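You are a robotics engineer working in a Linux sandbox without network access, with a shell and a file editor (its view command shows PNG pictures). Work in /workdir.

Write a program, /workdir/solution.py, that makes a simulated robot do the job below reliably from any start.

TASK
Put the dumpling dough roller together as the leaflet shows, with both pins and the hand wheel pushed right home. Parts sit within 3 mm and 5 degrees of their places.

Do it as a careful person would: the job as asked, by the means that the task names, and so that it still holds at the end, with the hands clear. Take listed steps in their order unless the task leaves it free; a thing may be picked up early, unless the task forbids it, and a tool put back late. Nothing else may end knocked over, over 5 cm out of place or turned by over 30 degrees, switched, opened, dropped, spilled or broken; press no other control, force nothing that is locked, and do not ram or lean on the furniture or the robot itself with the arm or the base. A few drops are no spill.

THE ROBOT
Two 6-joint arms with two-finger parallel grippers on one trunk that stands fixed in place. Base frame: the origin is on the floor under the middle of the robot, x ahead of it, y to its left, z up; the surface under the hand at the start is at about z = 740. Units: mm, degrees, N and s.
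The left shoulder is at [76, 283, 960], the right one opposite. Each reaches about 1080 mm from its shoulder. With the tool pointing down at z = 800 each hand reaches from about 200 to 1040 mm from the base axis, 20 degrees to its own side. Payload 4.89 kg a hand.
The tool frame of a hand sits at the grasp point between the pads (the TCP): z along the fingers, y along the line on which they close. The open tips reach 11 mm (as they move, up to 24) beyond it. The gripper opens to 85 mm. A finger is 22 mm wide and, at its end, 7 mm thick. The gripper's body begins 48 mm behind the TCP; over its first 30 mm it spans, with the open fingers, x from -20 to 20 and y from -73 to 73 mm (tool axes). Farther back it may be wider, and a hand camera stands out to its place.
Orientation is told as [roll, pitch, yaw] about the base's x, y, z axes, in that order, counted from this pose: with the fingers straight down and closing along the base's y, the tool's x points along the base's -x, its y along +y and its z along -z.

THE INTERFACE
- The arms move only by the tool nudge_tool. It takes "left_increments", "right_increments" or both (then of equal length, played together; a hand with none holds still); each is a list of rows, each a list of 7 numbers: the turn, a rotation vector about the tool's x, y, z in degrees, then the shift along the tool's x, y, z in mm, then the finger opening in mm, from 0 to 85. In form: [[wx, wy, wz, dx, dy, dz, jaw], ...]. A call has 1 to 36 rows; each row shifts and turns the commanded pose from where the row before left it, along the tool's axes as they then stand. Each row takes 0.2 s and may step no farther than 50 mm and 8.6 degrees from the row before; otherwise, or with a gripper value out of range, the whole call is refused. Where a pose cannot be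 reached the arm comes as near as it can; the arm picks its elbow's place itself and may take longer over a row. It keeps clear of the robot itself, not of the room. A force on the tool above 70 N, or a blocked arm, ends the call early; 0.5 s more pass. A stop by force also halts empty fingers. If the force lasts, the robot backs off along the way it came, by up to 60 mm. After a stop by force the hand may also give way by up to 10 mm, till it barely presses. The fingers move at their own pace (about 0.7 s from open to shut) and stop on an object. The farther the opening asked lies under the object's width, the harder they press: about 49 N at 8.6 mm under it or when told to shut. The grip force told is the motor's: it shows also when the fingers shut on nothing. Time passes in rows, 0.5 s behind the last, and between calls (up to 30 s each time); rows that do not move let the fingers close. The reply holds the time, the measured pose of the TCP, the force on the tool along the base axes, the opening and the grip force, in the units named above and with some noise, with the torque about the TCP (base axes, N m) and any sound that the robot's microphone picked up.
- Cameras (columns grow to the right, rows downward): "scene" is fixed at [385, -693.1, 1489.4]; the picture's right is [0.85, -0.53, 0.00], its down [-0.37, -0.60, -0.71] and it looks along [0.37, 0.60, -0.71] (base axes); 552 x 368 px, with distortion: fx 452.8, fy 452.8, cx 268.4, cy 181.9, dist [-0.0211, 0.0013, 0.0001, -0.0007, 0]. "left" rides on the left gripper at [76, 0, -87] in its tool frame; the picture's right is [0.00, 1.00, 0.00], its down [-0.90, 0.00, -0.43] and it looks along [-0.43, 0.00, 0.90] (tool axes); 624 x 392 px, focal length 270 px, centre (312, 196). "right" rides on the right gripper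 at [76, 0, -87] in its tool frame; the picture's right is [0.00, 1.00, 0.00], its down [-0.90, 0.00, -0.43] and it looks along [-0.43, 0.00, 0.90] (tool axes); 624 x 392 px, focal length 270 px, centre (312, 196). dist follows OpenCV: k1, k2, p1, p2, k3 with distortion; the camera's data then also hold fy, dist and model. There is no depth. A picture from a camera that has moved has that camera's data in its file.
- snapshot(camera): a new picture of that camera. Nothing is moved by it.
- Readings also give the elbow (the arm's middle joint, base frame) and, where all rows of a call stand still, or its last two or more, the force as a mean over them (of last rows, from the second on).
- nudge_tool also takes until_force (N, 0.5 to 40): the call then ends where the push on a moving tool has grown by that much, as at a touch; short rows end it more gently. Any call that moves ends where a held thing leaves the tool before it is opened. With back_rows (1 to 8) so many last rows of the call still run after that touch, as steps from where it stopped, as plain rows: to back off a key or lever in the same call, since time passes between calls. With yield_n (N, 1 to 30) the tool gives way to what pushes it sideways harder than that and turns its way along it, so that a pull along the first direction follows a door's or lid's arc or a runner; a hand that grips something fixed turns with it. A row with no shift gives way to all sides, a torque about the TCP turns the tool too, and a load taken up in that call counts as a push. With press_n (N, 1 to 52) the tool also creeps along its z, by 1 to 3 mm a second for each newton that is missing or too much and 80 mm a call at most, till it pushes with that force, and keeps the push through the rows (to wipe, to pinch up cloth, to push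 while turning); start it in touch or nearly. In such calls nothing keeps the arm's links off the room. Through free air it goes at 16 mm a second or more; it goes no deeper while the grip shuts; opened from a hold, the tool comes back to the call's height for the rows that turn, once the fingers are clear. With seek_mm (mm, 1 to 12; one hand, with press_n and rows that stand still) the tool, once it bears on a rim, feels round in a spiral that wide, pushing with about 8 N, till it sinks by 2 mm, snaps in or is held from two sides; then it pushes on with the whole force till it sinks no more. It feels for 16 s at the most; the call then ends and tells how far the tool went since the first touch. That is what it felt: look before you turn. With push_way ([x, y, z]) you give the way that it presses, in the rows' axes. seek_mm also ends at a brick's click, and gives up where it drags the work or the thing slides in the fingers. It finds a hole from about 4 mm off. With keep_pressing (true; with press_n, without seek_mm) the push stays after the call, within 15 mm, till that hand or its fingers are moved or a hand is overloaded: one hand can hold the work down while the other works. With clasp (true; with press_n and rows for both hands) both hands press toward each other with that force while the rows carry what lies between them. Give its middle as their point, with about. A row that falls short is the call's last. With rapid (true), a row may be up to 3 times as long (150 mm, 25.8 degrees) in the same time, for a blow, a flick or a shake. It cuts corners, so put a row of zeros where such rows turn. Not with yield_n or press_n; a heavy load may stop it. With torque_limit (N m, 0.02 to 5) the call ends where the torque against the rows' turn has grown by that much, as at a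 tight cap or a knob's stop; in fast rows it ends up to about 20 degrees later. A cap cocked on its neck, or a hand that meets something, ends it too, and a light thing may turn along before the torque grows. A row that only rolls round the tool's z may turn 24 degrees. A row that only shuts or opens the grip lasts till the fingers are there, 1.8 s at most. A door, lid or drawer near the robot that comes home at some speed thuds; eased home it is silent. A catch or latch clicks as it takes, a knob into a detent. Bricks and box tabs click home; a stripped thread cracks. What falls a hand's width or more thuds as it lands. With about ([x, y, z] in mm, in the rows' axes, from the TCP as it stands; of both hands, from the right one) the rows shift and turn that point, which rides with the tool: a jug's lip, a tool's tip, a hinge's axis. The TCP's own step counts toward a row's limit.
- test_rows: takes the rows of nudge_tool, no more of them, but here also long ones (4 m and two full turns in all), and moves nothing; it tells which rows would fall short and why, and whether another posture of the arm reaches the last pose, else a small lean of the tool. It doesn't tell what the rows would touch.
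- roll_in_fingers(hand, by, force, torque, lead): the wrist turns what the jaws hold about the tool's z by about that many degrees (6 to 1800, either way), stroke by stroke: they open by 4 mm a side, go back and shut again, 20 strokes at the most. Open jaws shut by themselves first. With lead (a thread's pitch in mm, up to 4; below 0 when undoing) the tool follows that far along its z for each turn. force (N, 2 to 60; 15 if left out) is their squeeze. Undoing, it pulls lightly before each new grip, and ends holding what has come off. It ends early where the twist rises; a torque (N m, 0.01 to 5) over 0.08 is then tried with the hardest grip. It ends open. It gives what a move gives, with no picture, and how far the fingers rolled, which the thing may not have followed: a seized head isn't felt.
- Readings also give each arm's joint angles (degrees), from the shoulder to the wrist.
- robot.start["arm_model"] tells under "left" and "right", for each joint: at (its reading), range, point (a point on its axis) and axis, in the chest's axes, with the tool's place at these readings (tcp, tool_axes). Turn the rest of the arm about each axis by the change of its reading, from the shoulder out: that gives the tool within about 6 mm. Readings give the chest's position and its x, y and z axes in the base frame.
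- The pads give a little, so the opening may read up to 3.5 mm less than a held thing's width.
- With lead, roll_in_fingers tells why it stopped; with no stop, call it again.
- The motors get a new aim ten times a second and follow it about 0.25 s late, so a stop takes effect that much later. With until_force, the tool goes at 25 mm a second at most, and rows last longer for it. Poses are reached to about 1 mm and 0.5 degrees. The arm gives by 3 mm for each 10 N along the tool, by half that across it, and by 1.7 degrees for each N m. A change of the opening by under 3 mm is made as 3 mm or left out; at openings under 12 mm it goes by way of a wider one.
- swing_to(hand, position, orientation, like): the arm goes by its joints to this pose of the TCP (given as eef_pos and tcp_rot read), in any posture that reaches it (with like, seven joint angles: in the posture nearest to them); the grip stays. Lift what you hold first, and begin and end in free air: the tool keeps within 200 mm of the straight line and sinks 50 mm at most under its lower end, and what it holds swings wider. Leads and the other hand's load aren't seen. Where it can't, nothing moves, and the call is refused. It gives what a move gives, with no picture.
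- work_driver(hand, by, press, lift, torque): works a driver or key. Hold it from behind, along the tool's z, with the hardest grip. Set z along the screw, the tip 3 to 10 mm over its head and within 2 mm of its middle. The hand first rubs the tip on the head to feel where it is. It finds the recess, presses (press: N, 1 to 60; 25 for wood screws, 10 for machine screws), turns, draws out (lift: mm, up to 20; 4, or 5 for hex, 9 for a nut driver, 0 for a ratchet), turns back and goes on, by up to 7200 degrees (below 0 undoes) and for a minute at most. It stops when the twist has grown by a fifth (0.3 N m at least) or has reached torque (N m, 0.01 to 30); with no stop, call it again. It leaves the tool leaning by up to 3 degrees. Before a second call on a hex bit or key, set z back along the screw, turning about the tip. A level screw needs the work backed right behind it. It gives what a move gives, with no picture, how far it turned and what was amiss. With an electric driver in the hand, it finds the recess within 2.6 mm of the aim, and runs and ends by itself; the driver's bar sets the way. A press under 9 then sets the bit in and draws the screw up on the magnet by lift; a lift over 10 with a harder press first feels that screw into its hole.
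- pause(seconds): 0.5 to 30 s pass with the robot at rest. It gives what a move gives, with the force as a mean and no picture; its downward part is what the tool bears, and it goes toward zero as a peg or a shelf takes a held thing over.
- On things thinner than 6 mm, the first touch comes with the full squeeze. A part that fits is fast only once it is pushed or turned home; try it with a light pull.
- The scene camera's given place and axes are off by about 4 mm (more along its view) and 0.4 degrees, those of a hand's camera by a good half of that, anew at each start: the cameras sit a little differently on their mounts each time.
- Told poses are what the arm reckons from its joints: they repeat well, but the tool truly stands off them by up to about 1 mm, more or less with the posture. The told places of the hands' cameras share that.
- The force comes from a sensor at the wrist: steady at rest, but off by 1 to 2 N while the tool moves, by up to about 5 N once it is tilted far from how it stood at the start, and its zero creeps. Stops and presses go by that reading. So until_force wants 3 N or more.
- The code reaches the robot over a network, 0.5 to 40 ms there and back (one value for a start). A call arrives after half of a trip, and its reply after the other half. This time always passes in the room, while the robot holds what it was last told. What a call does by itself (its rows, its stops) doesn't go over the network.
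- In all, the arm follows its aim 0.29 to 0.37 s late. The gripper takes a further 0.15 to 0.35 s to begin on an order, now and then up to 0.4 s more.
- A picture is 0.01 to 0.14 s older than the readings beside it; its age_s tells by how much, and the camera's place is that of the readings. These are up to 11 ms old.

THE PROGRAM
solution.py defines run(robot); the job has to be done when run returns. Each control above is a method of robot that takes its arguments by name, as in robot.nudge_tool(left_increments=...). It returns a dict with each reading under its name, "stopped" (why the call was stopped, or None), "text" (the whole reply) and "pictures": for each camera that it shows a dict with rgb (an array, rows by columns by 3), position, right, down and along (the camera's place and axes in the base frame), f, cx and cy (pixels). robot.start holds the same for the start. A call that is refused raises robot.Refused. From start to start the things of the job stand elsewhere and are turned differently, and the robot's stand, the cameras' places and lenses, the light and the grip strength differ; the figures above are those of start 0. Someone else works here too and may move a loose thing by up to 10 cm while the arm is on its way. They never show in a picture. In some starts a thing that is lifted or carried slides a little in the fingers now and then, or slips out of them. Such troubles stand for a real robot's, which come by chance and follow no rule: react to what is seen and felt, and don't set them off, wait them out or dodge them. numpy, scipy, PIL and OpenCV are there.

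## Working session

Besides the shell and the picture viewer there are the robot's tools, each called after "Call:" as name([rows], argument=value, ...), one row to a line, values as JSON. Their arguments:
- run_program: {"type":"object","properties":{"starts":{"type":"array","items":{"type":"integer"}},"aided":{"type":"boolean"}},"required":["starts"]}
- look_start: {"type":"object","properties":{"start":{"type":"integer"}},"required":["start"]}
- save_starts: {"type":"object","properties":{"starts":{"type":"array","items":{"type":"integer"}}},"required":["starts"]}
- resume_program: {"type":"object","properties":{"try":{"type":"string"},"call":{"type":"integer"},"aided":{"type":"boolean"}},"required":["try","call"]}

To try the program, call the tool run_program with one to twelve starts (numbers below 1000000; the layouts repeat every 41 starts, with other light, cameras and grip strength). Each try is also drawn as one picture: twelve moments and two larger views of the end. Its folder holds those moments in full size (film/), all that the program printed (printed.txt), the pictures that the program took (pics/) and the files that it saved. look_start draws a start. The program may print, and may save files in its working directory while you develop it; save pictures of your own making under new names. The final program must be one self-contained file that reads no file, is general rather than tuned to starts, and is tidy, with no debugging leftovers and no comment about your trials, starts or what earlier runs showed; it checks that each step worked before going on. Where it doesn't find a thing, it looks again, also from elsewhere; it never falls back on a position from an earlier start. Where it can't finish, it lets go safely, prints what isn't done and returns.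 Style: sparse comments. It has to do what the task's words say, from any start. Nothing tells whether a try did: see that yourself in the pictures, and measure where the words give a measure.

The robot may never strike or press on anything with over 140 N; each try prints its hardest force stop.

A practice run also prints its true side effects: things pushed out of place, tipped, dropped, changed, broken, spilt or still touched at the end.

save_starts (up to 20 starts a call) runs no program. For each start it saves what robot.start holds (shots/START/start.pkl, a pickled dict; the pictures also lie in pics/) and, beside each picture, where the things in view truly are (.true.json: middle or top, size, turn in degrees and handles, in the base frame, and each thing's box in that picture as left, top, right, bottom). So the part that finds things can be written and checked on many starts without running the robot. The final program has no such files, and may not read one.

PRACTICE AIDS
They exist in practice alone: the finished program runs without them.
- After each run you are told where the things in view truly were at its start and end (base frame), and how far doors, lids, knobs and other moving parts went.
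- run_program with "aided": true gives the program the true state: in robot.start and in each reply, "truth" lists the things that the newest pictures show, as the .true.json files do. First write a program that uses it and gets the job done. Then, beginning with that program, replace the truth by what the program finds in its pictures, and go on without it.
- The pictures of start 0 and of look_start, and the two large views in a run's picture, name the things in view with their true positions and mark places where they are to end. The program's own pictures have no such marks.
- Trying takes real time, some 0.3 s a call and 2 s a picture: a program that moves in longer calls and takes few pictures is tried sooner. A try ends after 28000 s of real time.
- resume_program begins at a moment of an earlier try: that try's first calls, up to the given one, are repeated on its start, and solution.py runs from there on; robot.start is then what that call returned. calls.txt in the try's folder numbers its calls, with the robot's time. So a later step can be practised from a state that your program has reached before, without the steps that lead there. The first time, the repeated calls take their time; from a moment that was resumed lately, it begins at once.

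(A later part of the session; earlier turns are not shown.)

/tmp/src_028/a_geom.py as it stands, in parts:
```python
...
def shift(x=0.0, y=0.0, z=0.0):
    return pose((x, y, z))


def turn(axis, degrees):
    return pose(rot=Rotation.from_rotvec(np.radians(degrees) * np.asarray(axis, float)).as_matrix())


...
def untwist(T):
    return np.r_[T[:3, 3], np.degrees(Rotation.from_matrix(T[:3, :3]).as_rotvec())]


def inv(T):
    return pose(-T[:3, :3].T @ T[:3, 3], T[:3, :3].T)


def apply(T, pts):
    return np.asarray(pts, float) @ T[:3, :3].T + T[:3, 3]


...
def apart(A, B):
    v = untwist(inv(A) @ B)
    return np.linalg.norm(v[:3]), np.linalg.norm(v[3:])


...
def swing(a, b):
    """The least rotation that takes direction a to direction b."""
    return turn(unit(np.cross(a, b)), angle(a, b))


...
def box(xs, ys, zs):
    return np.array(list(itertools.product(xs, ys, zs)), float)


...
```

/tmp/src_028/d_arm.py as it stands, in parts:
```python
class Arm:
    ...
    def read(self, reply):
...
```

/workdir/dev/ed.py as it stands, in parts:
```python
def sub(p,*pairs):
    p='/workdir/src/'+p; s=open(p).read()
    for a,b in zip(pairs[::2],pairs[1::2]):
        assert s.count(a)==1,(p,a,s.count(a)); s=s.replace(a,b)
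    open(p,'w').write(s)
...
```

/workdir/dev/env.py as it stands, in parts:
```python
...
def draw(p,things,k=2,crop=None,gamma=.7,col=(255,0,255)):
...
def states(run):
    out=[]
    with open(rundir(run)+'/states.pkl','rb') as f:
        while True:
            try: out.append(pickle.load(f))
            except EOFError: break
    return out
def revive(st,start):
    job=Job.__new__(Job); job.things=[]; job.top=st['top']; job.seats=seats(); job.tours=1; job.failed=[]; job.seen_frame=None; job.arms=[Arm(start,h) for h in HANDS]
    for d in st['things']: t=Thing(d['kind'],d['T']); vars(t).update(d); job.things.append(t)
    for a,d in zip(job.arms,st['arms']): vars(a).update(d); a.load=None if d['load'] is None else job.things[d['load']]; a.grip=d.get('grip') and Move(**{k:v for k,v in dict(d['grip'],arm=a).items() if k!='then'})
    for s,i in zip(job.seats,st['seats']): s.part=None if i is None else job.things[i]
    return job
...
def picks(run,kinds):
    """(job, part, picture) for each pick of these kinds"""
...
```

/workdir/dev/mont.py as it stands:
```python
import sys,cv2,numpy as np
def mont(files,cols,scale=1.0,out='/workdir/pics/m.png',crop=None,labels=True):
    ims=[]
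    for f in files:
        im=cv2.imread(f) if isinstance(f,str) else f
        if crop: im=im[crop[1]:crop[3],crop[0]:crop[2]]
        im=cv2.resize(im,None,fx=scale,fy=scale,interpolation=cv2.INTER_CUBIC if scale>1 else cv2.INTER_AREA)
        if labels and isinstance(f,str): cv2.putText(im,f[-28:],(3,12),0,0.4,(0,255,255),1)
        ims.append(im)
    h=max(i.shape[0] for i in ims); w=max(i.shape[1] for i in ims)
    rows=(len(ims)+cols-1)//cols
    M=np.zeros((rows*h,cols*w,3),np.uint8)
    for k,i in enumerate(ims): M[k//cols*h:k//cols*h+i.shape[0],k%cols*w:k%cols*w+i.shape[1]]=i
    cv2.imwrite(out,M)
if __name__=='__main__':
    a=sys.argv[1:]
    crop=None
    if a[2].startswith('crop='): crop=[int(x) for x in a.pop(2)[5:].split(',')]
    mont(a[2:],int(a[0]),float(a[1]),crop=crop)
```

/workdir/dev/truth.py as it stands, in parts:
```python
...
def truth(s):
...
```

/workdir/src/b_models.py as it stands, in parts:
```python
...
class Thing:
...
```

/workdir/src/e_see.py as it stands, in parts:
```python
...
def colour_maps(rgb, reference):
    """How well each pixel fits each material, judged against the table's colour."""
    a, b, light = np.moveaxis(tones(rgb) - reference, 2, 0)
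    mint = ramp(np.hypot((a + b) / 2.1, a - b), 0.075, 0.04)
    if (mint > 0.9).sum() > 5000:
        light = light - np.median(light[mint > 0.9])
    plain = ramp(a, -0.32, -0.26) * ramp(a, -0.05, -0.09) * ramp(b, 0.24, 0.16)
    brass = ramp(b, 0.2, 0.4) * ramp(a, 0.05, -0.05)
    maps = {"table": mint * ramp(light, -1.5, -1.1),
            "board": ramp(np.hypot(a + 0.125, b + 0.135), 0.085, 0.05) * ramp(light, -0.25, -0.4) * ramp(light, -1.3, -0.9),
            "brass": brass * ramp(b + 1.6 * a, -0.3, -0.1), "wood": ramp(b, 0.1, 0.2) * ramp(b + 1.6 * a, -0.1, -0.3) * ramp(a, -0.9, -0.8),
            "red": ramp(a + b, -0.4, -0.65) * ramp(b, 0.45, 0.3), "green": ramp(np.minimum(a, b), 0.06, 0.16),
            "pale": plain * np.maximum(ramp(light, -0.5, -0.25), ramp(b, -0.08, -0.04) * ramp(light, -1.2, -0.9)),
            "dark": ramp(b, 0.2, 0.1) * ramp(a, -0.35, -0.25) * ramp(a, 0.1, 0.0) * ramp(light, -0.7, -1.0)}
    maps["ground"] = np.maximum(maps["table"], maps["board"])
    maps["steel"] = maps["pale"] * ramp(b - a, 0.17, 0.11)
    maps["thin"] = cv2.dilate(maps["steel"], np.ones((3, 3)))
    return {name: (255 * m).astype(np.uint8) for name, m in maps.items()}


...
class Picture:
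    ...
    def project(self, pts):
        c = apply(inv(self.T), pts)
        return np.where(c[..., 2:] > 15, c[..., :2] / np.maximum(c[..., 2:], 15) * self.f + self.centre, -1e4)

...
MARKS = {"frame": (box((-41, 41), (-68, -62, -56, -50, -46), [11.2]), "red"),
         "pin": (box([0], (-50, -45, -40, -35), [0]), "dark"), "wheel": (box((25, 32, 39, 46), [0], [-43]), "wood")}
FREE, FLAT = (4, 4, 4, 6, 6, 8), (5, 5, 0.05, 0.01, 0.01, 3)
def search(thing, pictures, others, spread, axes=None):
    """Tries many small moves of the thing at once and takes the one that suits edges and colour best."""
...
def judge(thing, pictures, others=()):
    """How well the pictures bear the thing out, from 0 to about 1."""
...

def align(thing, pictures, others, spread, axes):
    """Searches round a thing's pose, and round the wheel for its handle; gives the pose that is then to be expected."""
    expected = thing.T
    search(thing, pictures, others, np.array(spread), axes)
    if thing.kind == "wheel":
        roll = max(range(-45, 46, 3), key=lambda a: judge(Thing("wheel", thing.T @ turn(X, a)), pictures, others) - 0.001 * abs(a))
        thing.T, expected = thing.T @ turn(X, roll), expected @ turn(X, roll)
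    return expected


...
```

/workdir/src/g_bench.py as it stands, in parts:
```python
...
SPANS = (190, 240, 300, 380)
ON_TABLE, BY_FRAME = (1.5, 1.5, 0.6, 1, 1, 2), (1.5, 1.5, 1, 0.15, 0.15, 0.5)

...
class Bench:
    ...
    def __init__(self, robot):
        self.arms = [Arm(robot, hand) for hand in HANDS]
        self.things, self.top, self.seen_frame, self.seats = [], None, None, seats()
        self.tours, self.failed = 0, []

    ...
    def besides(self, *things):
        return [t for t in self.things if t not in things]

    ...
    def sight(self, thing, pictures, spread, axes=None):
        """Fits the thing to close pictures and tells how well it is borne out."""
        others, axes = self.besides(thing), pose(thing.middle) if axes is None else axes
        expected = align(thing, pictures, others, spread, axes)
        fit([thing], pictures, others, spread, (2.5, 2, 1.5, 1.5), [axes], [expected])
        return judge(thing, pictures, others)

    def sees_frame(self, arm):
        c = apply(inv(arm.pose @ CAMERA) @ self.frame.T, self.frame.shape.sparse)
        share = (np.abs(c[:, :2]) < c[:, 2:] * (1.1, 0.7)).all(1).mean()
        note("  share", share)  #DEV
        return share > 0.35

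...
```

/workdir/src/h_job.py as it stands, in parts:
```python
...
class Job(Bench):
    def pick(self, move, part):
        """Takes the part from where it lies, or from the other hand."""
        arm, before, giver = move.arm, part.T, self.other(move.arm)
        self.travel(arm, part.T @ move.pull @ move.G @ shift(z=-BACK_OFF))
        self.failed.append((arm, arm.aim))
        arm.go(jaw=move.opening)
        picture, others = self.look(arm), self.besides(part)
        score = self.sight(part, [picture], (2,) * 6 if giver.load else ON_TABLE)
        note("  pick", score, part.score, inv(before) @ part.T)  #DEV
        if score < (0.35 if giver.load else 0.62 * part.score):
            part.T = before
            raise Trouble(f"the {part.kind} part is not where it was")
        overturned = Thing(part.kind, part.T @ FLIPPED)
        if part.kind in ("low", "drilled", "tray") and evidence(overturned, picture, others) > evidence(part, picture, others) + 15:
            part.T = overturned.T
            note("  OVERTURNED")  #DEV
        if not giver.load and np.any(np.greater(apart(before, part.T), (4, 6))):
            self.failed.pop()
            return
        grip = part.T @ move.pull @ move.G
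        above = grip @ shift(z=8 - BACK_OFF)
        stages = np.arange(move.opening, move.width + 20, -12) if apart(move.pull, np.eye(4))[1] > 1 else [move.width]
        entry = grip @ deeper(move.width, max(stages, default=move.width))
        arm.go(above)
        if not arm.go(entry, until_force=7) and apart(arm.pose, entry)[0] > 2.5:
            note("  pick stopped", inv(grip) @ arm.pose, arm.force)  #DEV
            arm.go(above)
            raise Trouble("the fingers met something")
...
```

View /workdir/pics/m.png

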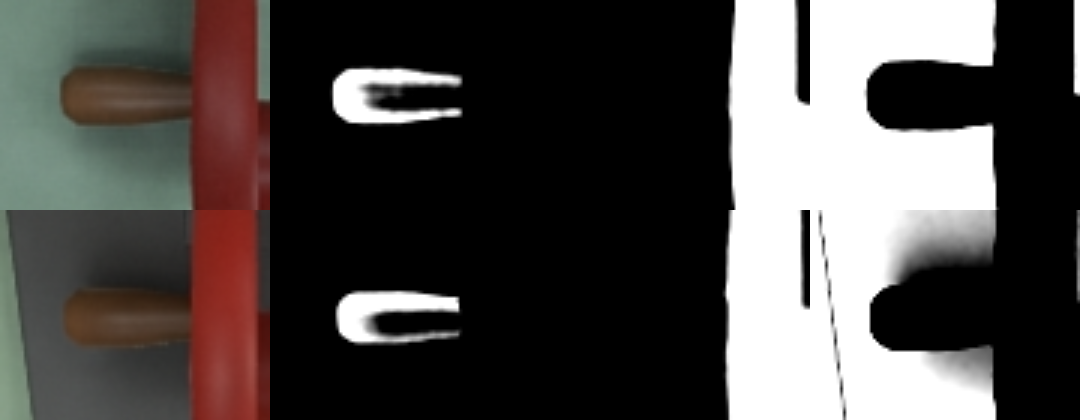

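```bash
cd /workdir; cat > /tmp/e1.py <<'E'
exec(open('/workdir/dev/ed.py').read())
sub('e_see.py','''    maps["steel"] = maps["pale"]''','''    maps["wood"] = cv2.morphologyEx(maps["wood"], cv2.MORPH_CLOSE, cv2.getStructuringElement(cv2.MORPH_ELLIPSE, (15, 15)))
    maps["steel"] = maps["pale"]''',
'''"wheel": (box((25, 32, 39, 46), [0], [-43]), "wood")}''','''"wheel": (box((30, 38, 46), (-3.5, 3.5), (-46.5, -39.5)), "wood")}''',
'range(-45, 46, 3), key=lambda a: judge','range(-46, 47, 2), key=lambda a: judge')
sub('g_bench.py','ON_TABLE, BY_FRAME = (1.5, 1.5, 0.6, 1, 1, 2), ','ON_TABLE, ROLLING, BY_FRAME = (1.5, 1.5, 0.6, 1, 1, 2), (4, 4, 1, 1, 1, 2), ')
sub('h_job.py','(2,) * 6 if giver.load else ON_TABLE)','(2,) * 6 if giver.load else ROLLING if part.kind == "wheel" else ON_TABLE)')
E
python3 /tmp/e1.py; cat > /tmp/w3.py <<'E'
exec(open('/workdir/dev/env.py').read())
out=[]
for s in (32,8,20,25,27,31,33,38,40):
    for job,part,P in picks(f'032_start{s}',['wheel'])[:6]:
        b=part.T; sc=job.sight(part,[P],ROLLING); print(s,P.n,round(sc,2),untwist(inv(b)@part.T),part.parts)
        u=P.project(part.middle).astype(int).clip(100,(524,292))
        out.append(draw(P,[part],1.2,(u[0]-100,u[1]-100,u[0]+100,u[1]+100)))
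mont(out,7)
E
python3 /tmp/w3.py; cat dev/truth.py; ls shots | wc -l
```

```text
32 95 0.97 [-0.04  0.55 -0.   -1.49  0.1   0.02] [0.85 0.68 0.9  0.51]
32 98 0.87 [-1.24  0.18  0.33  6.89  0.44 -0.27] [0.72 0.55 0.88 0.56]
32 103 1.0 [ 0.24  0.23 -0.57 -5.41 -0.05 -0.02] [0.88 0.71 0.88 0.56]
32 104 0.98 [ 0.23  0.21 -0.31  6.49 -0.22 -0.1 ] [0.85 0.69 0.89 0.56]
32 105 1.01 [ 0.11  0.5  -0.35 -5.51 -0.03 -0.05] [0.88 0.72 0.89 0.56]
32 106 1.0 [ 0.04 -0.2  -0.05  6.46 -0.22 -0.13] [0.87 0.7  0.89 0.56]
8 75 0.94 [-0.34  0.64  0.28 -0.47 -0.19 -0.02] [0.83 0.65 0.89 0.48]
8 146 0.8 [-0.42  2.56 -0.03  0.78  0.11 -0.57] [0.66 0.47 0.84 0.53]
8 151 0.96 [-0.11 -0.23 -0.57 -1.21  0.02  0.14] [0.87 0.58 0.89 0.56]
8 152 0.94 [ 0.39  0.27 -0.19  7.59 -0.25 -0.05] [0.83 0.6  0.9  0.56]
8 157 0.96 [ 0.3  -0.05 -0.23 -0.18 -0.02  0.21] [0.87 0.59 0.89 0.56]
8 164 0.78 [ 0.16 -1.15  0.4  -0.83 -0.05  0.29] [0.65 0.44 0.8  0.56]
20 93 0.91 [ 0.84  0.39  0.58  0.16  0.52 -0.14] [0.8  0.56 0.89 0.56]
20 94 0.9 [  0.15  -0.48   0.37 -10.32   0.08  -0.01] [0.81 0.56 0.89 0.48]
20 95 0.93 [-0.05  1.01  0.19  1.26 -0.05  0.03] [0.83 0.57 0.9  0.56]
25 83 0.93 [ 0.14  0.06 -0.24  0.25 -0.16  0.03] [0.83 0.63 0.9  0.47]
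27 126 0.97 [-0.31 -0.36 -0.25  1.67 -0.16 -0.12] [0.85 0.65 0.9  0.53]
31 66 1.0 [ 0.    1.2   0.18 -1.45  0.19  0.  ] [0.86 0.72 0.9  0.56]
31 67 0.99 [ 0.21 -0.22  0.46 -4.75 -0.2  -0.06] [0.86 0.7  0.9  0.56]
33 104 0.96 [-0.35  0.56  0.78  0.37  0.2  -0.17] [0.86 0.6  0.9  0.56]
38 134 0.97 [ 0.76 -0.33 -0.84  1.38 -0.5  -0.28] [0.86 0.68 0.9  0.48]
40 99 0.95 [ 0.86 -0.02 -0.25 -2.29 -0.3  -0.2 ] [0.85 0.67 0.89 0.42]
import json
KN={'dough roller frame':'frame','low bearing block':'low','tall bearing block':'tall','drilled bearing block':'drilled','locking pin':'pin','square-ended roller shaft':'square','plain roller shaft':'plain','red hand wheel':'wheel','flour tray':'tray','yellow guard plate':'yellow','green outlet plate':'green','grey parts board':'board'}
def truth(s):
    out=[];seen=set()
    for ss in (s%41,s%41+41):
        if ss>43: continue
        for c in ['scene','left','right']:
            for t in json.load(open(f'/workdir/shots/{ss}/pics/000_{c}.true.json'))['things']:
                k=(t['name'],tuple(t['centre']))
                if k in seen: continue
                seen.add(k); t['kind']=KN.get(t['name'],t['name']); out.append(t)
    return out
44
```

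View /workdir/pics/m.png

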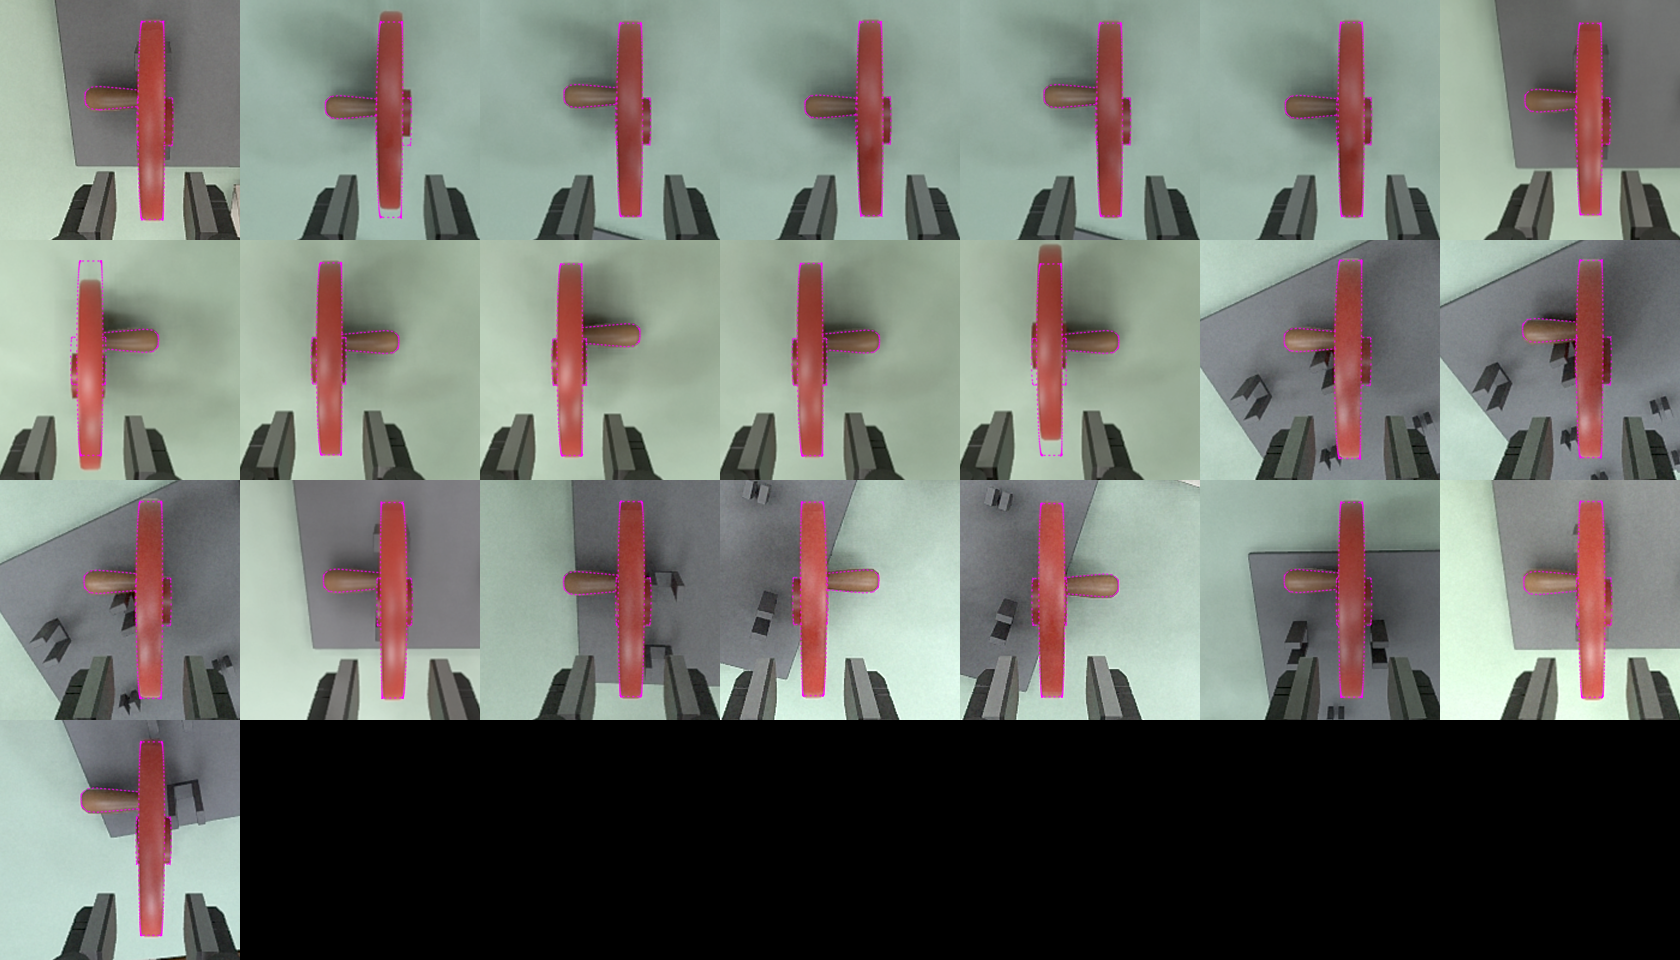

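```bash
cd /workdir; cat > /tmp/e2.py <<'E'
exec(open('/workdir/dev/ed.py').read())
sub('e_see.py','''def align(thing, pictures, others, spread, axes):''','''def swing(wheel, pictures, others, z=0):
    """The turn of the wheel that suits the pictures best, about its axis or about a line `z` beside it."""
    turns = {a: shift(z=z) @ turn(X, a) @ shift(z=-z) for a in range(-46, 47, 2)}
    return turns[max(turns, key=lambda a: judge(Thing("wheel", wheel.T @ turns[a]), pictures, others) - 0.001 * abs(a))]


def align(thing, pictures, others, spread, axes):''',
'''        roll = max(range(-46, 47, 2), key=lambda a: judge(Thing("wheel", thing.T @ turn(X, a)), pictures, others) - 0.001 * abs(a))
        thing.T, expected = thing.T @ turn(X, roll), expected @ turn(X, roll)
''','''        roll = swing(thing, pictures, others)
        thing.T, expected = thing.T @ roll, expected @ roll
''')
sub('g_bench.py','ON_TABLE, ROLLING, BY_FRAME = (1.5, 1.5, 0.6, 1, 1, 2), (4, 4, 1, 1, 1, 2), ','ON_TABLE, BY_FRAME = (1.5, 1.5, 0.6, 1, 1, 2), ',
'self.tours, self.failed = 0, []','self.tours, self.second_looks, self.failed = 0, 0, []',
'''    def sees_frame(self, arm):''','''    def sight_loose(self, part, picture):
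        """Like `sight`, for a part that lies free; the wheel may have rolled a little."""
        score = self.sight(part, [picture], ON_TABLE)
        if part.kind == "wheel":
            rolled = Thing("wheel", part.T)
            rolled.T = part.T @ swing(part, [picture], self.besides(part), -43)
            before, part.T = part.T, rolled.T
            again = self.sight(part, [picture], ON_TABLE)
            if again > score + 0.05:
                return again
            part.T = before
        return score

    def sees_frame(self, arm):''',
'''            rolled = Thing("wheel", part.T)
            rolled.T = part.T @ swing(part, [picture], self.besides(part), -43)
            before, part.T = part.T, rolled.T
            again = self.sight(part, [picture], ON_TABLE)
            if again > score + 0.05:
                return again
''','''            before, part.T = part.T, part.T @ swing(part, [picture], self.besides(part), -43)
            rolled = self.sight(part, [picture], ON_TABLE)
            if rolled > score + 0.05:
                return rolled
''')
sub('h_job.py','self.sight(part, [picture], (2,) * 6 if giver.load else ROLLING if part.kind == "wheel" else ON_TABLE)','self.sight(part, [picture], (2,) * 6) if giver.load else self.sight_loose(part, picture)',
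'''        if not giver.load and np.any(np.greater(apart(before, part.T), (4, 6))):
            self.failed.pop()
            return
''','''        if not giver.load and np.any(np.divide(apart(before, part.T), (4, 6)) > 1 + self.second_looks / 2):
            self.failed.pop()
            self.second_looks += 1
            return
        self.second_looks = 0
''')
E
python3 /tmp/e2.py; sed -i 's/job.tours=1;/job.tours=1; job.second_looks=0;/' dev/env.py; sed -i 's/job.sight(part,\[P\],ROLLING)/job.sight_loose(part,P)/' /tmp/w3.py; python3 /tmp/w3.py | cut -c1-70
cat > /tmp/r1.py <<'E'
exec(open('/workdir/dev/env.py').read())
print(truth(16)[0].keys())
for s in range(41):
    T=truth(s); B=[t for t in T if t['kind']=='board']; row=[]
    for t in T:
        if t['kind'] in('plain','square') and B:
            c=np.array(t['centre']); row.append((t['kind'],c.round().astype(int).tolist()))
    if any(r[1][2]<775 for r in row) or s==16: print(s,row)
print([(t['kind'],t) for t in truth(16) if t['kind'] in('plain','board')])
E
python3 /tmp/r1.py | cut -c1-900
```

```text
32 95 0.97 [-0.04  0.53  0.04 -1.43  0.1   0.02] [0.86 0.66 0.9  0.51]
32 98 0.98 [-1.1  -5.12 -1.5  14.8   0.31 -0.56] [0.87 0.65 0.89 0.56]
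32 103 1.0 [ 0.21  0.25 -0.21 -5.53 -0.03 -0.  ] [0.87 0.71 0.89 0.56]
32 104 0.98 [ 0.22  0.2  -0.14  6.44 -0.22 -0.1 ] [0.85 0.68 0.89 0.56
32 105 1.01 [ 0.09  0.24 -0.18 -4.58 -0.02 -0.04] [0.9  0.7  0.89 0.56
32 106 1.0 [ 0.04 -0.11 -0.04  6.36 -0.23 -0.13] [0.86 0.7  0.89 0.56]
8 75 0.94 [-0.33  0.46 -0.02 -0.17 -0.2  -0.01] [0.83 0.64 0.89 0.48]
8 146 0.98 [-0.66 -9.39 -2.14 17.06  0.19 -0.59] [0.88 0.64 0.9  0.53]
8 151 0.95 [-0.08 -0.04 -0.3  -1.29 -0.    0.14] [0.87 0.58 0.89 0.56]
8 152 0.94 [ 0.38  0.25 -0.09  7.53 -0.24 -0.05] [0.83 0.6  0.9  0.56]
8 157 0.95 [ 0.31 -0.16 -0.07 -0.02 -0.03  0.24] [0.84 0.59 0.89 0.56]
8 164 0.93 [  0.27   8.93  -1.9  -14.87  -0.21   0.17] [0.84 0.56 0.88
20 93 0.92 [ 0.87  0.42  0.4   0.16  0.5  -0.16] [0.8  0.56 0.89 0.56]
20 94 0.89 [ 0.23 -1.16  0.12 -6.68  0.   -0.06] [0.82 0.54 0.88 0.46]
20 95 0.94 [-0.04  0.83  0.16  1.42 -0.07  0.04] [0.83 0.57 0.9  0.56]
25 83 0.93 [ 0.15  0.06 -0.15  0.24 -0.17  0.02] [0.83 0.63 0.9  0.48]
27 126 0.97 [-0.32 -0.23 -0.12  0.83 -0.15 -0.09] [0.86 0.64 0.9  0.53
31 66 1.0 [-0.01  1.1   0.14 -1.23  0.2   0.01] [0.86 0.73 0.9  0.56]
31 67 0.99 [ 0.22 -0.33  0.21 -4.68 -0.2  -0.06] [0.88 0.67 0.9  0.56]
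33 104 0.96 [-0.34  0.93  0.51  0.09  0.18 -0.18] [0.86 0.61 0.9  0.56
38 134 0.97 [ 0.77 -0.01 -0.24 -1.54 -0.49 -0.27] [0.87 0.67 0.9  0.5 
40 99 0.96 [ 0.91 -0.59 -0.35 -0.71 -0.36 -0.23] [0.87 0.7  0.9  0.42]
dict_keys(['name', 'centre', 'size', 'yaw', 'tilt', 'foot_top_z', 'box', 'kind'])
0 [('square', [730, 339, 776]), ('plain', [857, 441, 767])]
1 [('square', [680, 339, 776]), ('plain', [814, 331, 767])]
2 [('square', [789, 504, 764]), ('plain', [860, 354, 776])]
3 [('square', [730, 239, 776]), ('plain', [995, 210, 761])]
4 [('square', [830, 289, 776]), ('plain', [942, 295, 768])]
5 [('square', [830, 289, 776]), ('plain', [926, 402, 768])]
7 [('square', [680, 239, 776]), ('plain', [790, 323, 768])]
9 [('square', [780, 389, 776]), ('plain', [894, 380, 768])]
10 [('square', [730, 189, 776]), ('plain', [847, 244, 768])]
11 [('square', [925, 291, 768]), ('plain', [971, 179, 765])]
13 [('square', [938, 465, 761]), ('plain', [966, 217, 768])]
16 [('square', [780, 239, 776]), ('plain', [899, 297, 768])]
17 [('square', [797, 553, 761]), ('plain', [860, 304, 776])]
19 [('square', [780, 339, 776]), ('plain', [906, 368, 767])]
21 [('square', [780, 239, 776]), ('plain', [893, 287, 768])]
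23 [('square', [680, 389, 776]), ('plain', [809, 385, 767])]
25 [('square', [730, 289, 776]), ('plain', [844, 326, 768])]
26 [('square', [680, 239, 776]), ('plain', [804, 344, 767])]
27 [('square', [780, 239, 776]), ('plain', [1006, 228, 761])]
28 [('square', [730, 239, 776]), ('plain', [656, 317, 768])]
29 [('square', [730, 339, 776]), ('plain', [846, 342, 768])]
31 [('square', [730, 189, 776]), ('plain', [869, 173, 766])]
35 [('square', [880, 139, 776]), ('plain', [1010, 158, 767])]
36 [('square', [830, 289, 776]), ('plain', [961, 322, 767])]
37 [('square', [880, 239, 776]), ('plain', [1003, 240, 767])]
38 [('square', [730, 289, 776]), ('plain', [859, 284, 767])]
39 [('square', [733, 285, 776]), ('plain', [841, 385, 768])]
[('plain', {'name': 'plain roller shaft', 'centre': [899.0, 297.0, 768.0], 'size': [152.0, 43.0, 43.0], 'yaw': 100.0, 'tilt': 0, 'foot_top_z': [746.0, 789.0], 'box': [241, 95, 270, 122], 'kind': 'plain'}), ('board', {'name': 'grey parts board', 'centre': [748.0, -359.0, 763.0], 'size': [250.0, 310.0, 47.0], 'yaw': -92.0, 'tilt': 0, 'foot_top_z': [740.0, 787.0], 'box': [215, 212, 379, 340], 'kind': 'board'})]
```

```bash
cd /workdir; cat > /tmp/r2.py <<'E'
exec(open('/workdir/dev/env.py').read())
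import re
for d in sorted(glob.glob('/workdir/runs/02[0-7]_start*')+glob.glob('/workdir/runs/032_start*')):
    run=d.split('/')[-1]
    try: S=states(run)
    except Exception: continue
    if not S or not S[0]['name'].count('tray'): continue
    th=S[0]['things']; b=[t for t in th if t['kind']=='left board'][0]; txt=open(d+'/notes.txt').read()
    for t in th:
        if t['kind'] in('plain','square') and t['T'][2,3]<773:
            L=inv(b['T'])@t['T']; c=apply(L,np.array([[-41.6,0,0],[41.6,0,0]]))
            m=re.search(r'\d (?:%s)[^\n]* at \[([^\]]*)\][^\n]*\n[^\n]* pick ([-\d.]+) [-\d.]+ \[([^\]]*)\]'%('square' if t['kind']=='square' else 'plain'),txt)
            print(run,t['kind'],c[:,:2].round().astype(int).tolist(),'z',t['T'][2,3].round(),m and (np.linalg.norm(np.array(m[1].split(),float)-t['T'][:3,3]).round(),m[2],m[3][:16]))
E
python3 /tmp/r2.py; grep -n "low\|again\|survey" runs/032_start16/notes.txt | cut -c1-170 | head; sed -n 1,32p runs/032_start16/notes.txt | cut -c1-200 | tail -22
```

```text
021_start0 plain [[-84, 193], [-123, 120]] z 768.0 (np.float64(1.0), '0.55', '-0.3 -0.2 1.1 0.')
021_start10 plain [[-18, 152], [-102, 152]] z 770.0 (np.float64(0.0), '0.60', '0.3 -0.9 0.0 0.2')
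022_start1 plain [[13, 204], [4, 122]] z 767.0 (np.float64(1.0), '0.55', '-0.6 0.2 -0.5 -0')
022_start11 plain [[8, 141], [16, 223]] z 765.0 (np.float64(0.0), '0.62', '-0.4 0.6 0.9 0.0')
022_start11 square [[-85, 179], [-111, 100]] z 768.0 (np.float64(1.0), '0.63', '-0.9 0.1 -0.3 0.')
022_start17 square [[-251, 101], [-270, 20]] z 762.0 (np.float64(0.0), '0.43', '0.4 0.3 -0.1 0.0')
022_start2 square [[-114, 50], [-196, 39]] z 766.0 (np.float64(0.0), '0.57', '-0.0 0.2 0.6 0.1')
022_start3 plain [[-4, 315], [72, 281]] z 763.0 (np.float64(1.0), '0.50', '-1.0 0.5 -0.1 -0')
022_start9 plain [[0, 183], [25, 104]] z 767.0 (np.float64(0.0), '0.57', '0.9 -0.3 -0.1 0.')
023_start23 plain [[8, 200], [1, 117]] z 768.0 (np.float64(1.0), '0.52', '-0.8 -0.5 -0.5 -')
023_start4 plain [[-20, 179], [17, 105]] z 768.0 (np.float64(1.0), '0.69', '-0.7 1.4 0.6 0.1')
023_start7 plain [[-103, 116], [-55, 184]] z 769.0 (np.float64(0.0), '0.68', '1.1 -0.1 0.6 -0.')
026_start28 plain [[-112, -38], [-29, -40]] z 769.0 (np.float64(0.0), '0.60', '0.0 -0.0 0.8 0.0')
026_start37 plain [[3, 194], [-5, 111]] z 768.0 (np.float64(0.0), '0.52', '0.3 0.8 -0.5 0.1')
026_start43 square [[-114, 50], [-195, 39]] z 766.0 (np.float64(1.0), '0.54', '0.4 -1.0 0.5 0.1')
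026_start44 plain [[-4, 314], [72, 280]] z 763.0 (np.float64(0.0), '0.57', '-1.3 1.0 -0.6 0.')
026_start46 plain [[-140, 110], [-73, 160]] z 769.0 (np.float64(0.0), '0.61', '-0.2 -0.1 0.5 -0')
026_start52 plain [[9, 140], [16, 223]] z 765.0 (np.float64(1.0), '0.66', '-0.6 -0.2 0.4 -0')
026_start52 square [[-84, 178], [-111, 99]] z 768.0 (np.float64(0.0), '0.64', '-0.5 0.4 0.3 0.2')
026_start58 square [[-251, 101], [-270, 20]] z 763.0 (np.float64(0.0), '0.42', '0.1 0.7 -0.0 0.0')
026_start64 plain [[8, 200], [1, 117]] z 767.0 (np.float64(0.0), '0.56', '0.2 0.0 -0.1 0.0')
032_start16 plain [[-22, 160], [-104, 146]] z 768.0 (np.float64(0.0), '-0.06', '-0.0 0.7 0.0 0.0')
032_start25 plain [[-66, 169], [4, 124]] z 768.0 (np.float64(1.0), '0.58', '-0.6 0.7 0.4 -0.')
032_start27 plain [[44, 245], [-30, 283]] z 762.0 (np.float64(0.0), '0.60', '-0.0 0.4 0.4 0.0')
032_start31 plain [[20, 139], [14, 221]] z 765.0 (np.float64(0.0), '0.71', '0.6 -0.3 0.9 -0.')
032_start38 plain [[-5, 130], [21, 208]] z 766.0 (np.float64(1.0), '0.60', '0.9 0.0 -0.1 0.1')
1:c38 p16 t66 survey leaflet 0.81 frame 0.70 yellow 0.92 green 0.90 wheel 0.74 low 0.74 drilled 0.74 low 0.73 drilled 0.73 tall 0.73 tall 0.70 plain 0.69 tray 0.68 square
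12:c57 p19 t135 low block on the gear side 2.65 l1 l0 left short 16 at [705.8 348.8 755.1] G [0.0 0.0 22.5 127.3 127.3 -0.0]
15:c67 p20 t160  low block on the gear side 2.05 l1 l0 left short 16
23:c79 p22 t195 low block on the wheel side 3.16 l2 l0 left short 20 at [626.6 315.9 755.4] G [0.0 0.0 19.5 127.3 127.3 -0.0]
27:c87 p23 t213  low block on the wheel side 3.01 l1 l0 left short 20
65:c197 p51 t441   again plain 0.69 -0.11 14.57 10.66
66:c197 p51 t441 survey leaflet 0.81 frame 0.70 yellow 0.92 green 0.90 wheel 0.74 low 0.68 drilled 0.74 low 0.66 drilled 0.73 tall 0.61 tall 0.68 tray 0.69 square 0.63 pi
68:c235 p67 t514 survey leaflet 0.81 frame 0.70 yellow 0.92 green 0.90 wheel 0.74 low 0.68 drilled 0.74 low 0.66 drilled 0.73 tall 0.61 tall 0.68 tray 0.69 square 0.63 pi
70:c273 p83 t584 survey leaflet 0.81 frame 0.70 yellow 0.92 green 0.90 wheel 0.74 low 0.68 drilled 0.74 low 0.66 drilled 0.73 tall 0.61 tall 0.68 tray 0.69 square 0.63 pi
72:c311 p99 t656 survey leaflet 0.81 frame 0.70 yellow 0.92 green 0.90 wheel 0.74 low 0.68 drilled 0.74 low 0.66 drilled 0.73 tall 0.61 tall 0.68 tray 0.69 square 0.63 pi
c57 p19 t135   seated [0.69] [-0.5 0.6 0.3 0.8 0.2 0.1]
c57 p19 t135 low block on the gear side 2.65 l1 l0 left short 16 at [705.8 348.8 755.1] G [0.0 0.0 22.5 127.3 127.3 -0.0]
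c63 p20 t153   pick 0.77 0.73 [1.3 0.5 -0.2 0.7 0.3 0.2]
c67 p20 t160   lifted 0.60 [-0.2 -0.8 -1.6]
c67 p20 t160  low block on the gear side 2.05 l1 l0 left short 16
c69 p20 t168   share 1.00
c70 p21 t168   in hand 0.68 [-0.7 0.0 -0.0 -0.0] 0.66 [-0.9 0.3 -0.0 0.0] 0.67 [-1.6 -0.1 -0.0 2.1]
c72 p21 t171   in 90.71 16 [0.4 0.3 0.8] [0.3 0.6 90.7 0.1 0.0 0.1]
c73 p21 t183   felt 10.80 [0.4 0.2 -0.7] [-0.3 -0.7 10.8 0.5 0.8 -0.5]
c76 p21 t188   share 1.00
c78 p21 t195   posted [91.8 158.9 49.2] [-0.4 -0.9 0.0]
c79 p22 t195   seated [0.63, 0.66, 0.63, 0.12] [1.1 -0.2 -0.6 0.1 -0.4 0.0]
c79 p22 t195 low block on the wheel side 3.16 l2 l0 left short 20 at [626.6 315.9 755.4] G [0.0 0.0 19.5 127.3 127.3 -0.0]
c83 p23 t206   pick 0.75 0.74 [-0.6 -0.7 -0.2 -1.7 -0.2 0.1]
c87 p23 t213   TEXT heard: thud
c87 p23 t213   lifted 0.60 [0.2 -0.3 -1.6]
c87 p23 t213  low block on the wheel side 3.01 l1 l0 left short 20
c90 p23 t222   share 1.00
c91 p24 t222   in hand 0.74 [-0.2 -0.0 -0.0 0.0] 0.72 [-0.2 -0.3 -0.0 0.0] 0.68 [-0.5 -0.3 -0.0 1.7]
c93 p24 t228   in 19.90 20 [0.3 0.1 -0.5] [0.4 -0.1 19.9 0.2 0.1 -0.1]
c95 p24 t231   share 0.99
c97 p24 t238   posted [-103.9 -180.0 120.0] [-0.4 -0.9 0.0]
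```

```bash
cd /workdir; grep -n "^def spare_places" -A22 src/f_plan.py; grep -n "^def plan" -A95 src/f_plan.py; grep -n "^def upright" -A14 src/f_plan.py; grep -n "^def resting" -A8 src/e_see.py; cat dev/dry.py | head -70
```

```text
262:def spare_places(kind, things, top):
263-    """Poses in which a part can be laid on free table between the arms."""
264-    rests = {**RESTS, "wheel": [turn(Y, 11), turn(Y, 114)], "pin": [turn(X, -6)], "tray": [UPRIGHT, turn(Y, 87)]}.get(kind, [UPRIGHT])
265-    rests = {tuple((R @ S)[2].round(1)): R @ S for R in rests for S in SYMMETRIES.get(kind, [UPRIGHT])}.values()
266-    spots = np.array([(x, y, TABLE + 5) for x in range(420, 900, 25) for y in range(-400, 401, 25)], float)
267-    room = np.min([t.shape.distance(apply(inv(t.T), spots)) for t in things], axis=0)
268-    room = np.minimum(room, [cv2.pointPolygonTest(top.astype(np.float32), (x, y), True) for x, y, _ in spots]) - SHAPES[kind].radius
269-    worth = np.where(room > 12, np.minimum(room, 70) - np.hypot(spots[:, 0] - 600, spots[:, 1]) / 6, -np.inf)
270-    places = []
271-    while len(places) < 3 and np.isfinite(worth.max()):
272-        places.append(spots[worth.argmax()])
273-        worth[np.linalg.norm(spots - places[-1], axis=1) < 130] = -np.inf
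274-    return [shift(*p[:2]) @ turn(Z, yaw) @ resting(kind, rest) for p in places for yaw in range(0, 360, 30) for rest in rests]
275-
276-
277-def meeting_places(things):
278-    """Poses in the air, over the emptiest table between the arms, at which a plate can pass from hand to hand."""
279-    spots = np.array([(x, y, TABLE + 130) for x in (520, 580, 640, 700) for y in range(-240, 241, 40)], float)
280-    room = np.min([t.shape.distance(apply(inv(t.T), spots)) for t in things if t.shape.high[2] > 50], axis=0)
281-    worth = np.minimum(room, 170) - np.hypot(spots[:, 0] - 620, spots[:, 1]) / 4
282-    facings = turn(X, -45), turn(X, 45), turn(Z, 90) @ turn(Y, 45)
283-    return [pose(spots[worth.argmax()] + up * Z) @ turn(Z, yaw) @ facing @ turn(Y, roll)
284-            for up in (0, 70) for yaw in (-30, 0, 30) for facing in facings for roll in (0, 90, -90, 180)]
295:def plan(arms, part, seat, home, way, things, top, failed=()):
296-    """The cheapest chain of carries that takes the part to its seat: its cost and its first move.
297-
298-    Approaches that are like the `failed` ones, each an arm and a tool pose, cost more.
299-    """
300-    G, widths, grip_costs = grips(part.kind)
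301-    things, holder, in_air = [t for t in things if t is not part], [arm for arm in arms if arm.load is part], part.kind in WINDOWS
302-    if holder:
303-        G, widths, grip_costs = np.r_[G, [inv(holder[0].hold)]], np.r_[widths, holder[0].grip.width], np.r_[grip_costs, 0]
304-    turns, ends = pulls(part), ways_round(part.kind)
305-    places = meeting_places(things) if in_air else spare_places(part.kind, things, top)
306-    states = np.array([part.T @ S for S in turns] + [home @ S for S, _ in ends] + places)
307-    starts, goals, relays = slice(len(turns)), slice(len(turns), len(turns) + len(ends)), slice(len(turns) + len(ends), None)
308-    tools = states[:, None] @ G
309-    tilt = np.degrees(np.arccos(np.clip(-tools[..., 2, 2], -1, 1)))
310-    lowest = np.stack([(tools[:, g, 2, :3] @ hand_shape(w + 6).corners.T).min(1) for g, w in enumerate(widths)], 1) + tools[..., 2, 3]
311-    base = np.where((lowest > TABLE + 0.7 - 2.2 * in_air) & (tilt < 100), (tilt / 45) ** 2 + grip_costs / 2, np.inf)
312-    base[starts] += np.arange(len(turns))[:, None] * (1 + 1.5 * grip_costs)
313-    base[goals] += np.array([c for _, c in ends])[:, None] + 20 * (in_air & (widths > 20))
314-    away = tools @ shift(z=-BACK_OFF)
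315-    away[goals] = tools[goals] - pose(seat.travel * way) + np.eye(4)
316-    costs = np.array([base + np.maximum(arm.chain.strain(tools), arm.chain.strain(away)) for arm in arms])
317-    if in_air:
318-        tips = G[:, :3, 3] + 20 * G[:, :3, 2]
319-        crowded = (np.linalg.norm(tips[:, None] - tips, axis=2) < 62) | (G[:, :3, 2] @ G[:, :3, 2].T > 0.1)
320-        for a, arm in enumerate(arms):
321-            costs[a, relays][tools[relays, :, 1, 2] * arm.side > -0.3] = np.inf
322-    for arm, T in failed:
323-        costs[arms.index(arm)] += 6 / (1 + (np.abs(away - T) / (0.3, 0.3, 0.3, 10)).max((2, 3)))
324-    checked = {}
325-    if holder:
326-        cell = arms.index(holder[0]), 0, len(G) - 1
327-        costs[:, starts], costs[1 - cell[0], :, -1] = np.inf, np.inf
328-        costs[cell], checked[cell] = 0, (0, None)
329-        costs[cell[0], goals, -1] += [apart(holder[0].pose, T)[1] / 90 * (apart(holder[0].pose, T)[0] < 200) for T in tools[goals, -1]]
330-
331-    def regrip(ahead):
332-        """From the cost ahead of each arm, place and grip, the cost of arriving there with each arm and grip."""
333-        if not in_air:
334-            return np.broadcast_to(ahead.min((0, 2))[:, None], ahead.shape) + 5
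335-        usable = np.isfinite(ahead).any((0, 1))
336-        return (ahead[::-1, :, None][..., usable] + np.where(crowded[:, usable], np.inf, 0)).min(3, initial=np.inf) + 8
337-
338-    while len(checked) < 2500:
339-        onward, values = [costs[:, goals].min(1)], []
340-        while len(values) < 2 and places and (costs[:, starts].min(1) + np.array(onward)).min() > 5 * len(onward):
341-            values.append(costs[:, relays] + regrip(costs[:, relays] + onward[-1][:, None]))
342-            onward.append(values[-1].min(1))
343-        totals = costs[:, starts].min(1) + np.array(onward)
344-        hops, a, g = np.unravel_index(totals.argmin(), totals.shape)
345-        if not np.isfinite(totals.min()):
346-            break
347-        chain = [(a, costs[a, starts, g].argmin(), g)]
348-        for level in range(hops - 1, -1, -1):
349-            s = relays.start + values[level][a, :, g].argmin()
350-            chain.append((a, s, g))
351-            ahead = costs[:, s] + onward[level]
352-            if in_air:
353-                ahead[a], ahead[:, crowded[g]] = np.inf, np.inf
354-            a, g = np.unravel_index(ahead.argmin(), ahead.shape)
355-            chain.append((a, s, g))
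356-        chain.append((a, goals.start + costs[a, goals, g].argmin(), g))
357-        fresh = [cell for cell in chain[-1:] + chain[:-1] if cell not in checked]
358-        if not fresh:
359-            (a, s, g), end = chain[:2]
360-            plan.chain = " ".join(f"{arms[a].hand[0]}{tilt[s, g]:.0f}" for a, s, g in chain)  #DEV
361-            move = Move(arms[a], G[g], widths[g], checked[a, s, g][1], turns[s], states[end[1]], *(() if hops else checked[end][1:]))
362-            if hops and in_air:
363-                a, s, g = chain[2]
364-                move.then = Move(arms[a], G[g], widths[g], checked[a, s, g][1])
365-            return totals.min(), move
366-        a, s, g = cell = fresh[0]
367-        if s < starts.stop:
368-            wide = widths[g] + 2 * apart(tools[s, g], tools[0, g])[0]
369-            checked[cell] = check_pick(arms[a], part, tools[s, g] @ deeper(widths[g], wide), wide, things)
370-        elif s < goals.stop:
371-            checked[cell] = check_seat(arms[a], seat, states[s], way, G[g], widths[g], things)
372-        else:
373-            checked[cell] = check_pick(arms[a], Thing(part.kind, states[s]), tools[s, g], widths[g], things)
374-        costs[cell] += checked[cell][0] if checked[cell] else np.inf
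375-    return np.inf, None
376-
377-
378-def pushes(arms, part, home, way, short, things):
379-    """Ways to push a part home with the finger tips, best first: the arm, its opening, and its pose with the part home."""
380-    opening, reach = {"wheel": (16, 10.5), "pin": (0, 54.5)}.get(part.kind, (0, part.shape.high[2]))
381-    hand, things, tries = hand_shape(opening), [t for t in things if t is not part], []
382-    for roll, tilt, flip in itertools.product(range(0, 360, 15), (0, 15, 30, 45, 60, 70, 78, 90, 102, 115), (1, -1)):
383-        closing = lean(way, roll, unit(np.cross(way, X + 0.3 * Y + 0.1 * Z)) if abs(way[2]) > 0.7 else np.cross(way, Z))
384-        approach = lean(closing, tilt, way)
385-        x = flip * np.cross(closing, approach)
386-        tip = home[:3, 3] - reach * way - 11 * np.sign(np.round(x @ way, 3)) * x + 4 * (tilt > 85) * approach
387-        tries.append(pose(tip - tip_reach(opening) * approach, np.c_[x, flip * closing, approach]))
388-    tries = np.array(tries)
389-    costs = np.array([arm.chain.strain(tries) for arm in arms]) + 3 * (1 + tries[:, 2, 2]) + 6 * np.maximum(-tries[:, :3, 2] @ way + 0.1, 0)
390-    seated = Thing(part.kind, home)
46:def upright(thing):
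47-    """Renames the roll of a round part so that its z points up as far as its symmetry allows."""
48-    if thing.kind in ("plain", "square", "pin"):
49-        rolls = [thing.T @ turn(Y if thing.kind == "pin" else X, a) for a in range(0, 360, 90 if thing.kind == "square" else 2)]
50-        thing.T = max(rolls, key=lambda T: T[2, 2])
51-
52-
53-def pulls(part):
54-    """Small turns, in its own axes, that the closing fingers can give a part: a leaning wheel is raised on its rim."""
55-    up = part.T[2, :3]
56-    slope = np.degrees(np.arcsin(min(1, abs(up[0]))))
57-    if part.kind != "wheel" or not 5 < slope < 80:
58-        return [np.eye(4)]
59-    foot = (7.4 if up[0] < 0 else -4.5) * X - 59.5 * unit(up * (0, 1, 1))
60-    hinge = unit(np.cross(X, up)) * np.sign(-up[0])
290:def resting(kind, rest, height=TABLE):
291-    return shift(z=height - apply(rest, SHAPES[kind].corners)[:, 2].min()) @ rest
292-
293-
294-class Volume:
295-    """For the cells of a grid over the table: what colours the pictures show there."""
296-    CELL, LAYER, BORDER = 4.0, 6.0, 70
297-
298-    def __init__(self, pictures, known=(), top=None, layers=22, low=(280, -820), high=(1280, 780)):
"""python3 dev/dry.py [-v] layouts...: the job without physics or pictures"""
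exec(open('/workdir/dev/env.py').read()); exec(open('/workdir/dev/synth.py').read())
V='-v' in sys.argv; LOG=[]
_note=note
def note(*a):
    if V: _note(*a)
    if str(a[0]).strip() in('TROUBLE','GAVE UP'): LOG.append(f'{CUR[0]}: {a[1]}')

    if a[0]=='awkward' and a[1].max()>7: LOG.append(str(a[1].round()))
    if a[0]=='  options': LOG.append(' '.join(str(np.round(x)) for x in a[1:]))
    if a[0]=='  push' and 'hand' not in CUR[0]: LOG.append(f'push {CUR[0]}')
    if len(a)>4 and str(a[4])=='short' and not a[0].startswith(' ') and (a[1]>4): LOG.append(f'{CUR[0]} {a[1]:.1f} {a[2]}')
CUR=['']; CH=['']; evidence=lambda *a: 0
def keep(job,name): CUR[0]=name.replace(' block','').replace(' on the','').replace(' side','')
START=Fake(loadlog('012_start0')[0][2]).start
def layout(s):
    fs=sorted(glob.glob('/workdir/dev/worlds/%d.pkl'%s))
    if fs:
        th,top=pickle.load(open(fs[0],'rb')); return [Thing(*t) for t in th],top
    T=synth(s); F=T[0]; B=[t for t in T if 'board' in t.kind]
    lb=[t for t in B if t.kind=='left board']; rb=[t for t in B if t.kind=='right board']
    if not lb: lb=[Thing('left board',moved(rb[0].T,(0,590,0)))]; T+=lb
    if not rb: T.append(Thing('right board',moved(lb[0].T,(0,-590,0))))
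    x,y=lb[0].T[:2,3]-(0,295)
    T.insert(0,Thing('leaflet',shift(x+278,y,TABLE)@turn(Z,-90)))
    return T,np.array([(x-435,y-725),(x+380,y-725),(x+380,y+725),(x-435,y+725)])
class Sim:
    Refused=RuntimeError
    def __init__(s):
        s.start=START; s.stop=None; s.rows=0
    def test_rows(s,**kw): return {'text':''}
    def nudge_tool(s,until_force=None,**kw):
        hand='left' if 'left_increments' in kw else 'right'; arm=s.job.arms[HANDS.index(hand)]; T=arm.pose; w=arm.width; st=None
        for r in kw[hand+'_increments']:
            s.rows+=1
            assert np.linalg.norm(r[:3])<=8.6 and np.linalg.norm(r[3:6])<=50 and 0<=r[6]<=85,r
            T=T@twist(np.roll(r[:6],3)); w=max(r[6],s.width if arm.load or s.picking and (apart(T,s.picking)[0]<3 or s.part is s.job.frame) else 0)
            if until_force and arm.load and s.stop is not None:
                over=((T@arm.hold)[:3,3]-s.stop[0][:3,3])@s.stop[1]
                if over>0: T=moved(T,-over*s.stop[1]); st='force'
            if not np.isfinite(arm.chain.strain(T)): LOG.append(f'{CUR[0]}: out of reach {T[:3,3].round()}'); 
            for t in s.job.things+s.job.other(arm).bodies():
                if t is arm.load or t is s.part: continue
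                d=nearest(hand_shape(w),T,t,0.)
                if arm.load and not until_force and not s.seating: d=min(d,nearest(arm.load.shape,T@arm.hold,t,0.)+2)
                if d<-0.5 and not (until_force and not arm.load): LOG.append(f'{CUR[0]}: HIT {t.kind} {d:.0f}')
            if st: break
        rep={'stopped':st,'text':''}
        rep.update({hand+'_eef_pos':T[:3,3],hand+'_tcp_rot':Rotation.from_matrix((T@inv(DOWN))[:3,:3]).as_euler('xyz',degrees=True),hand+'_wrist_force':np.zeros(3),hand+'_width':w})
        return rep
class Dry(Job):
    def look(s,arm):
        if arm.load: arm.load.T=arm.pose@arm.hold
        return Thing('low',arm.pose@CAMERA)
    def sight(s,thing,*a): return 1.
    true=None
    def measure(s,part,*a):
        if s.true is not None: part.T=s.true
        s.seen_frame=s.frame.T; return 1.
    def survey(s): pass
    def pick(s,move,part):
        R.width=move.width; R.picking=None; R.part=part; R.seating=True
        class P:
            def __bool__(_): return True
        R.picking=Pose(part.T@move.pull@move.G); 
        try: Job.pick(s,move,part)
        finally: R.picking=None; R.seating=False
    def drag_frame(s,arm,tools):
        R.width=POSTS_WIDTH; R.part=s.frame; R.picking=Pose(tools[0]); LOG.append('drag '+arm.hand)
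        try: Job.drag_frame(s,arm,tools)
```

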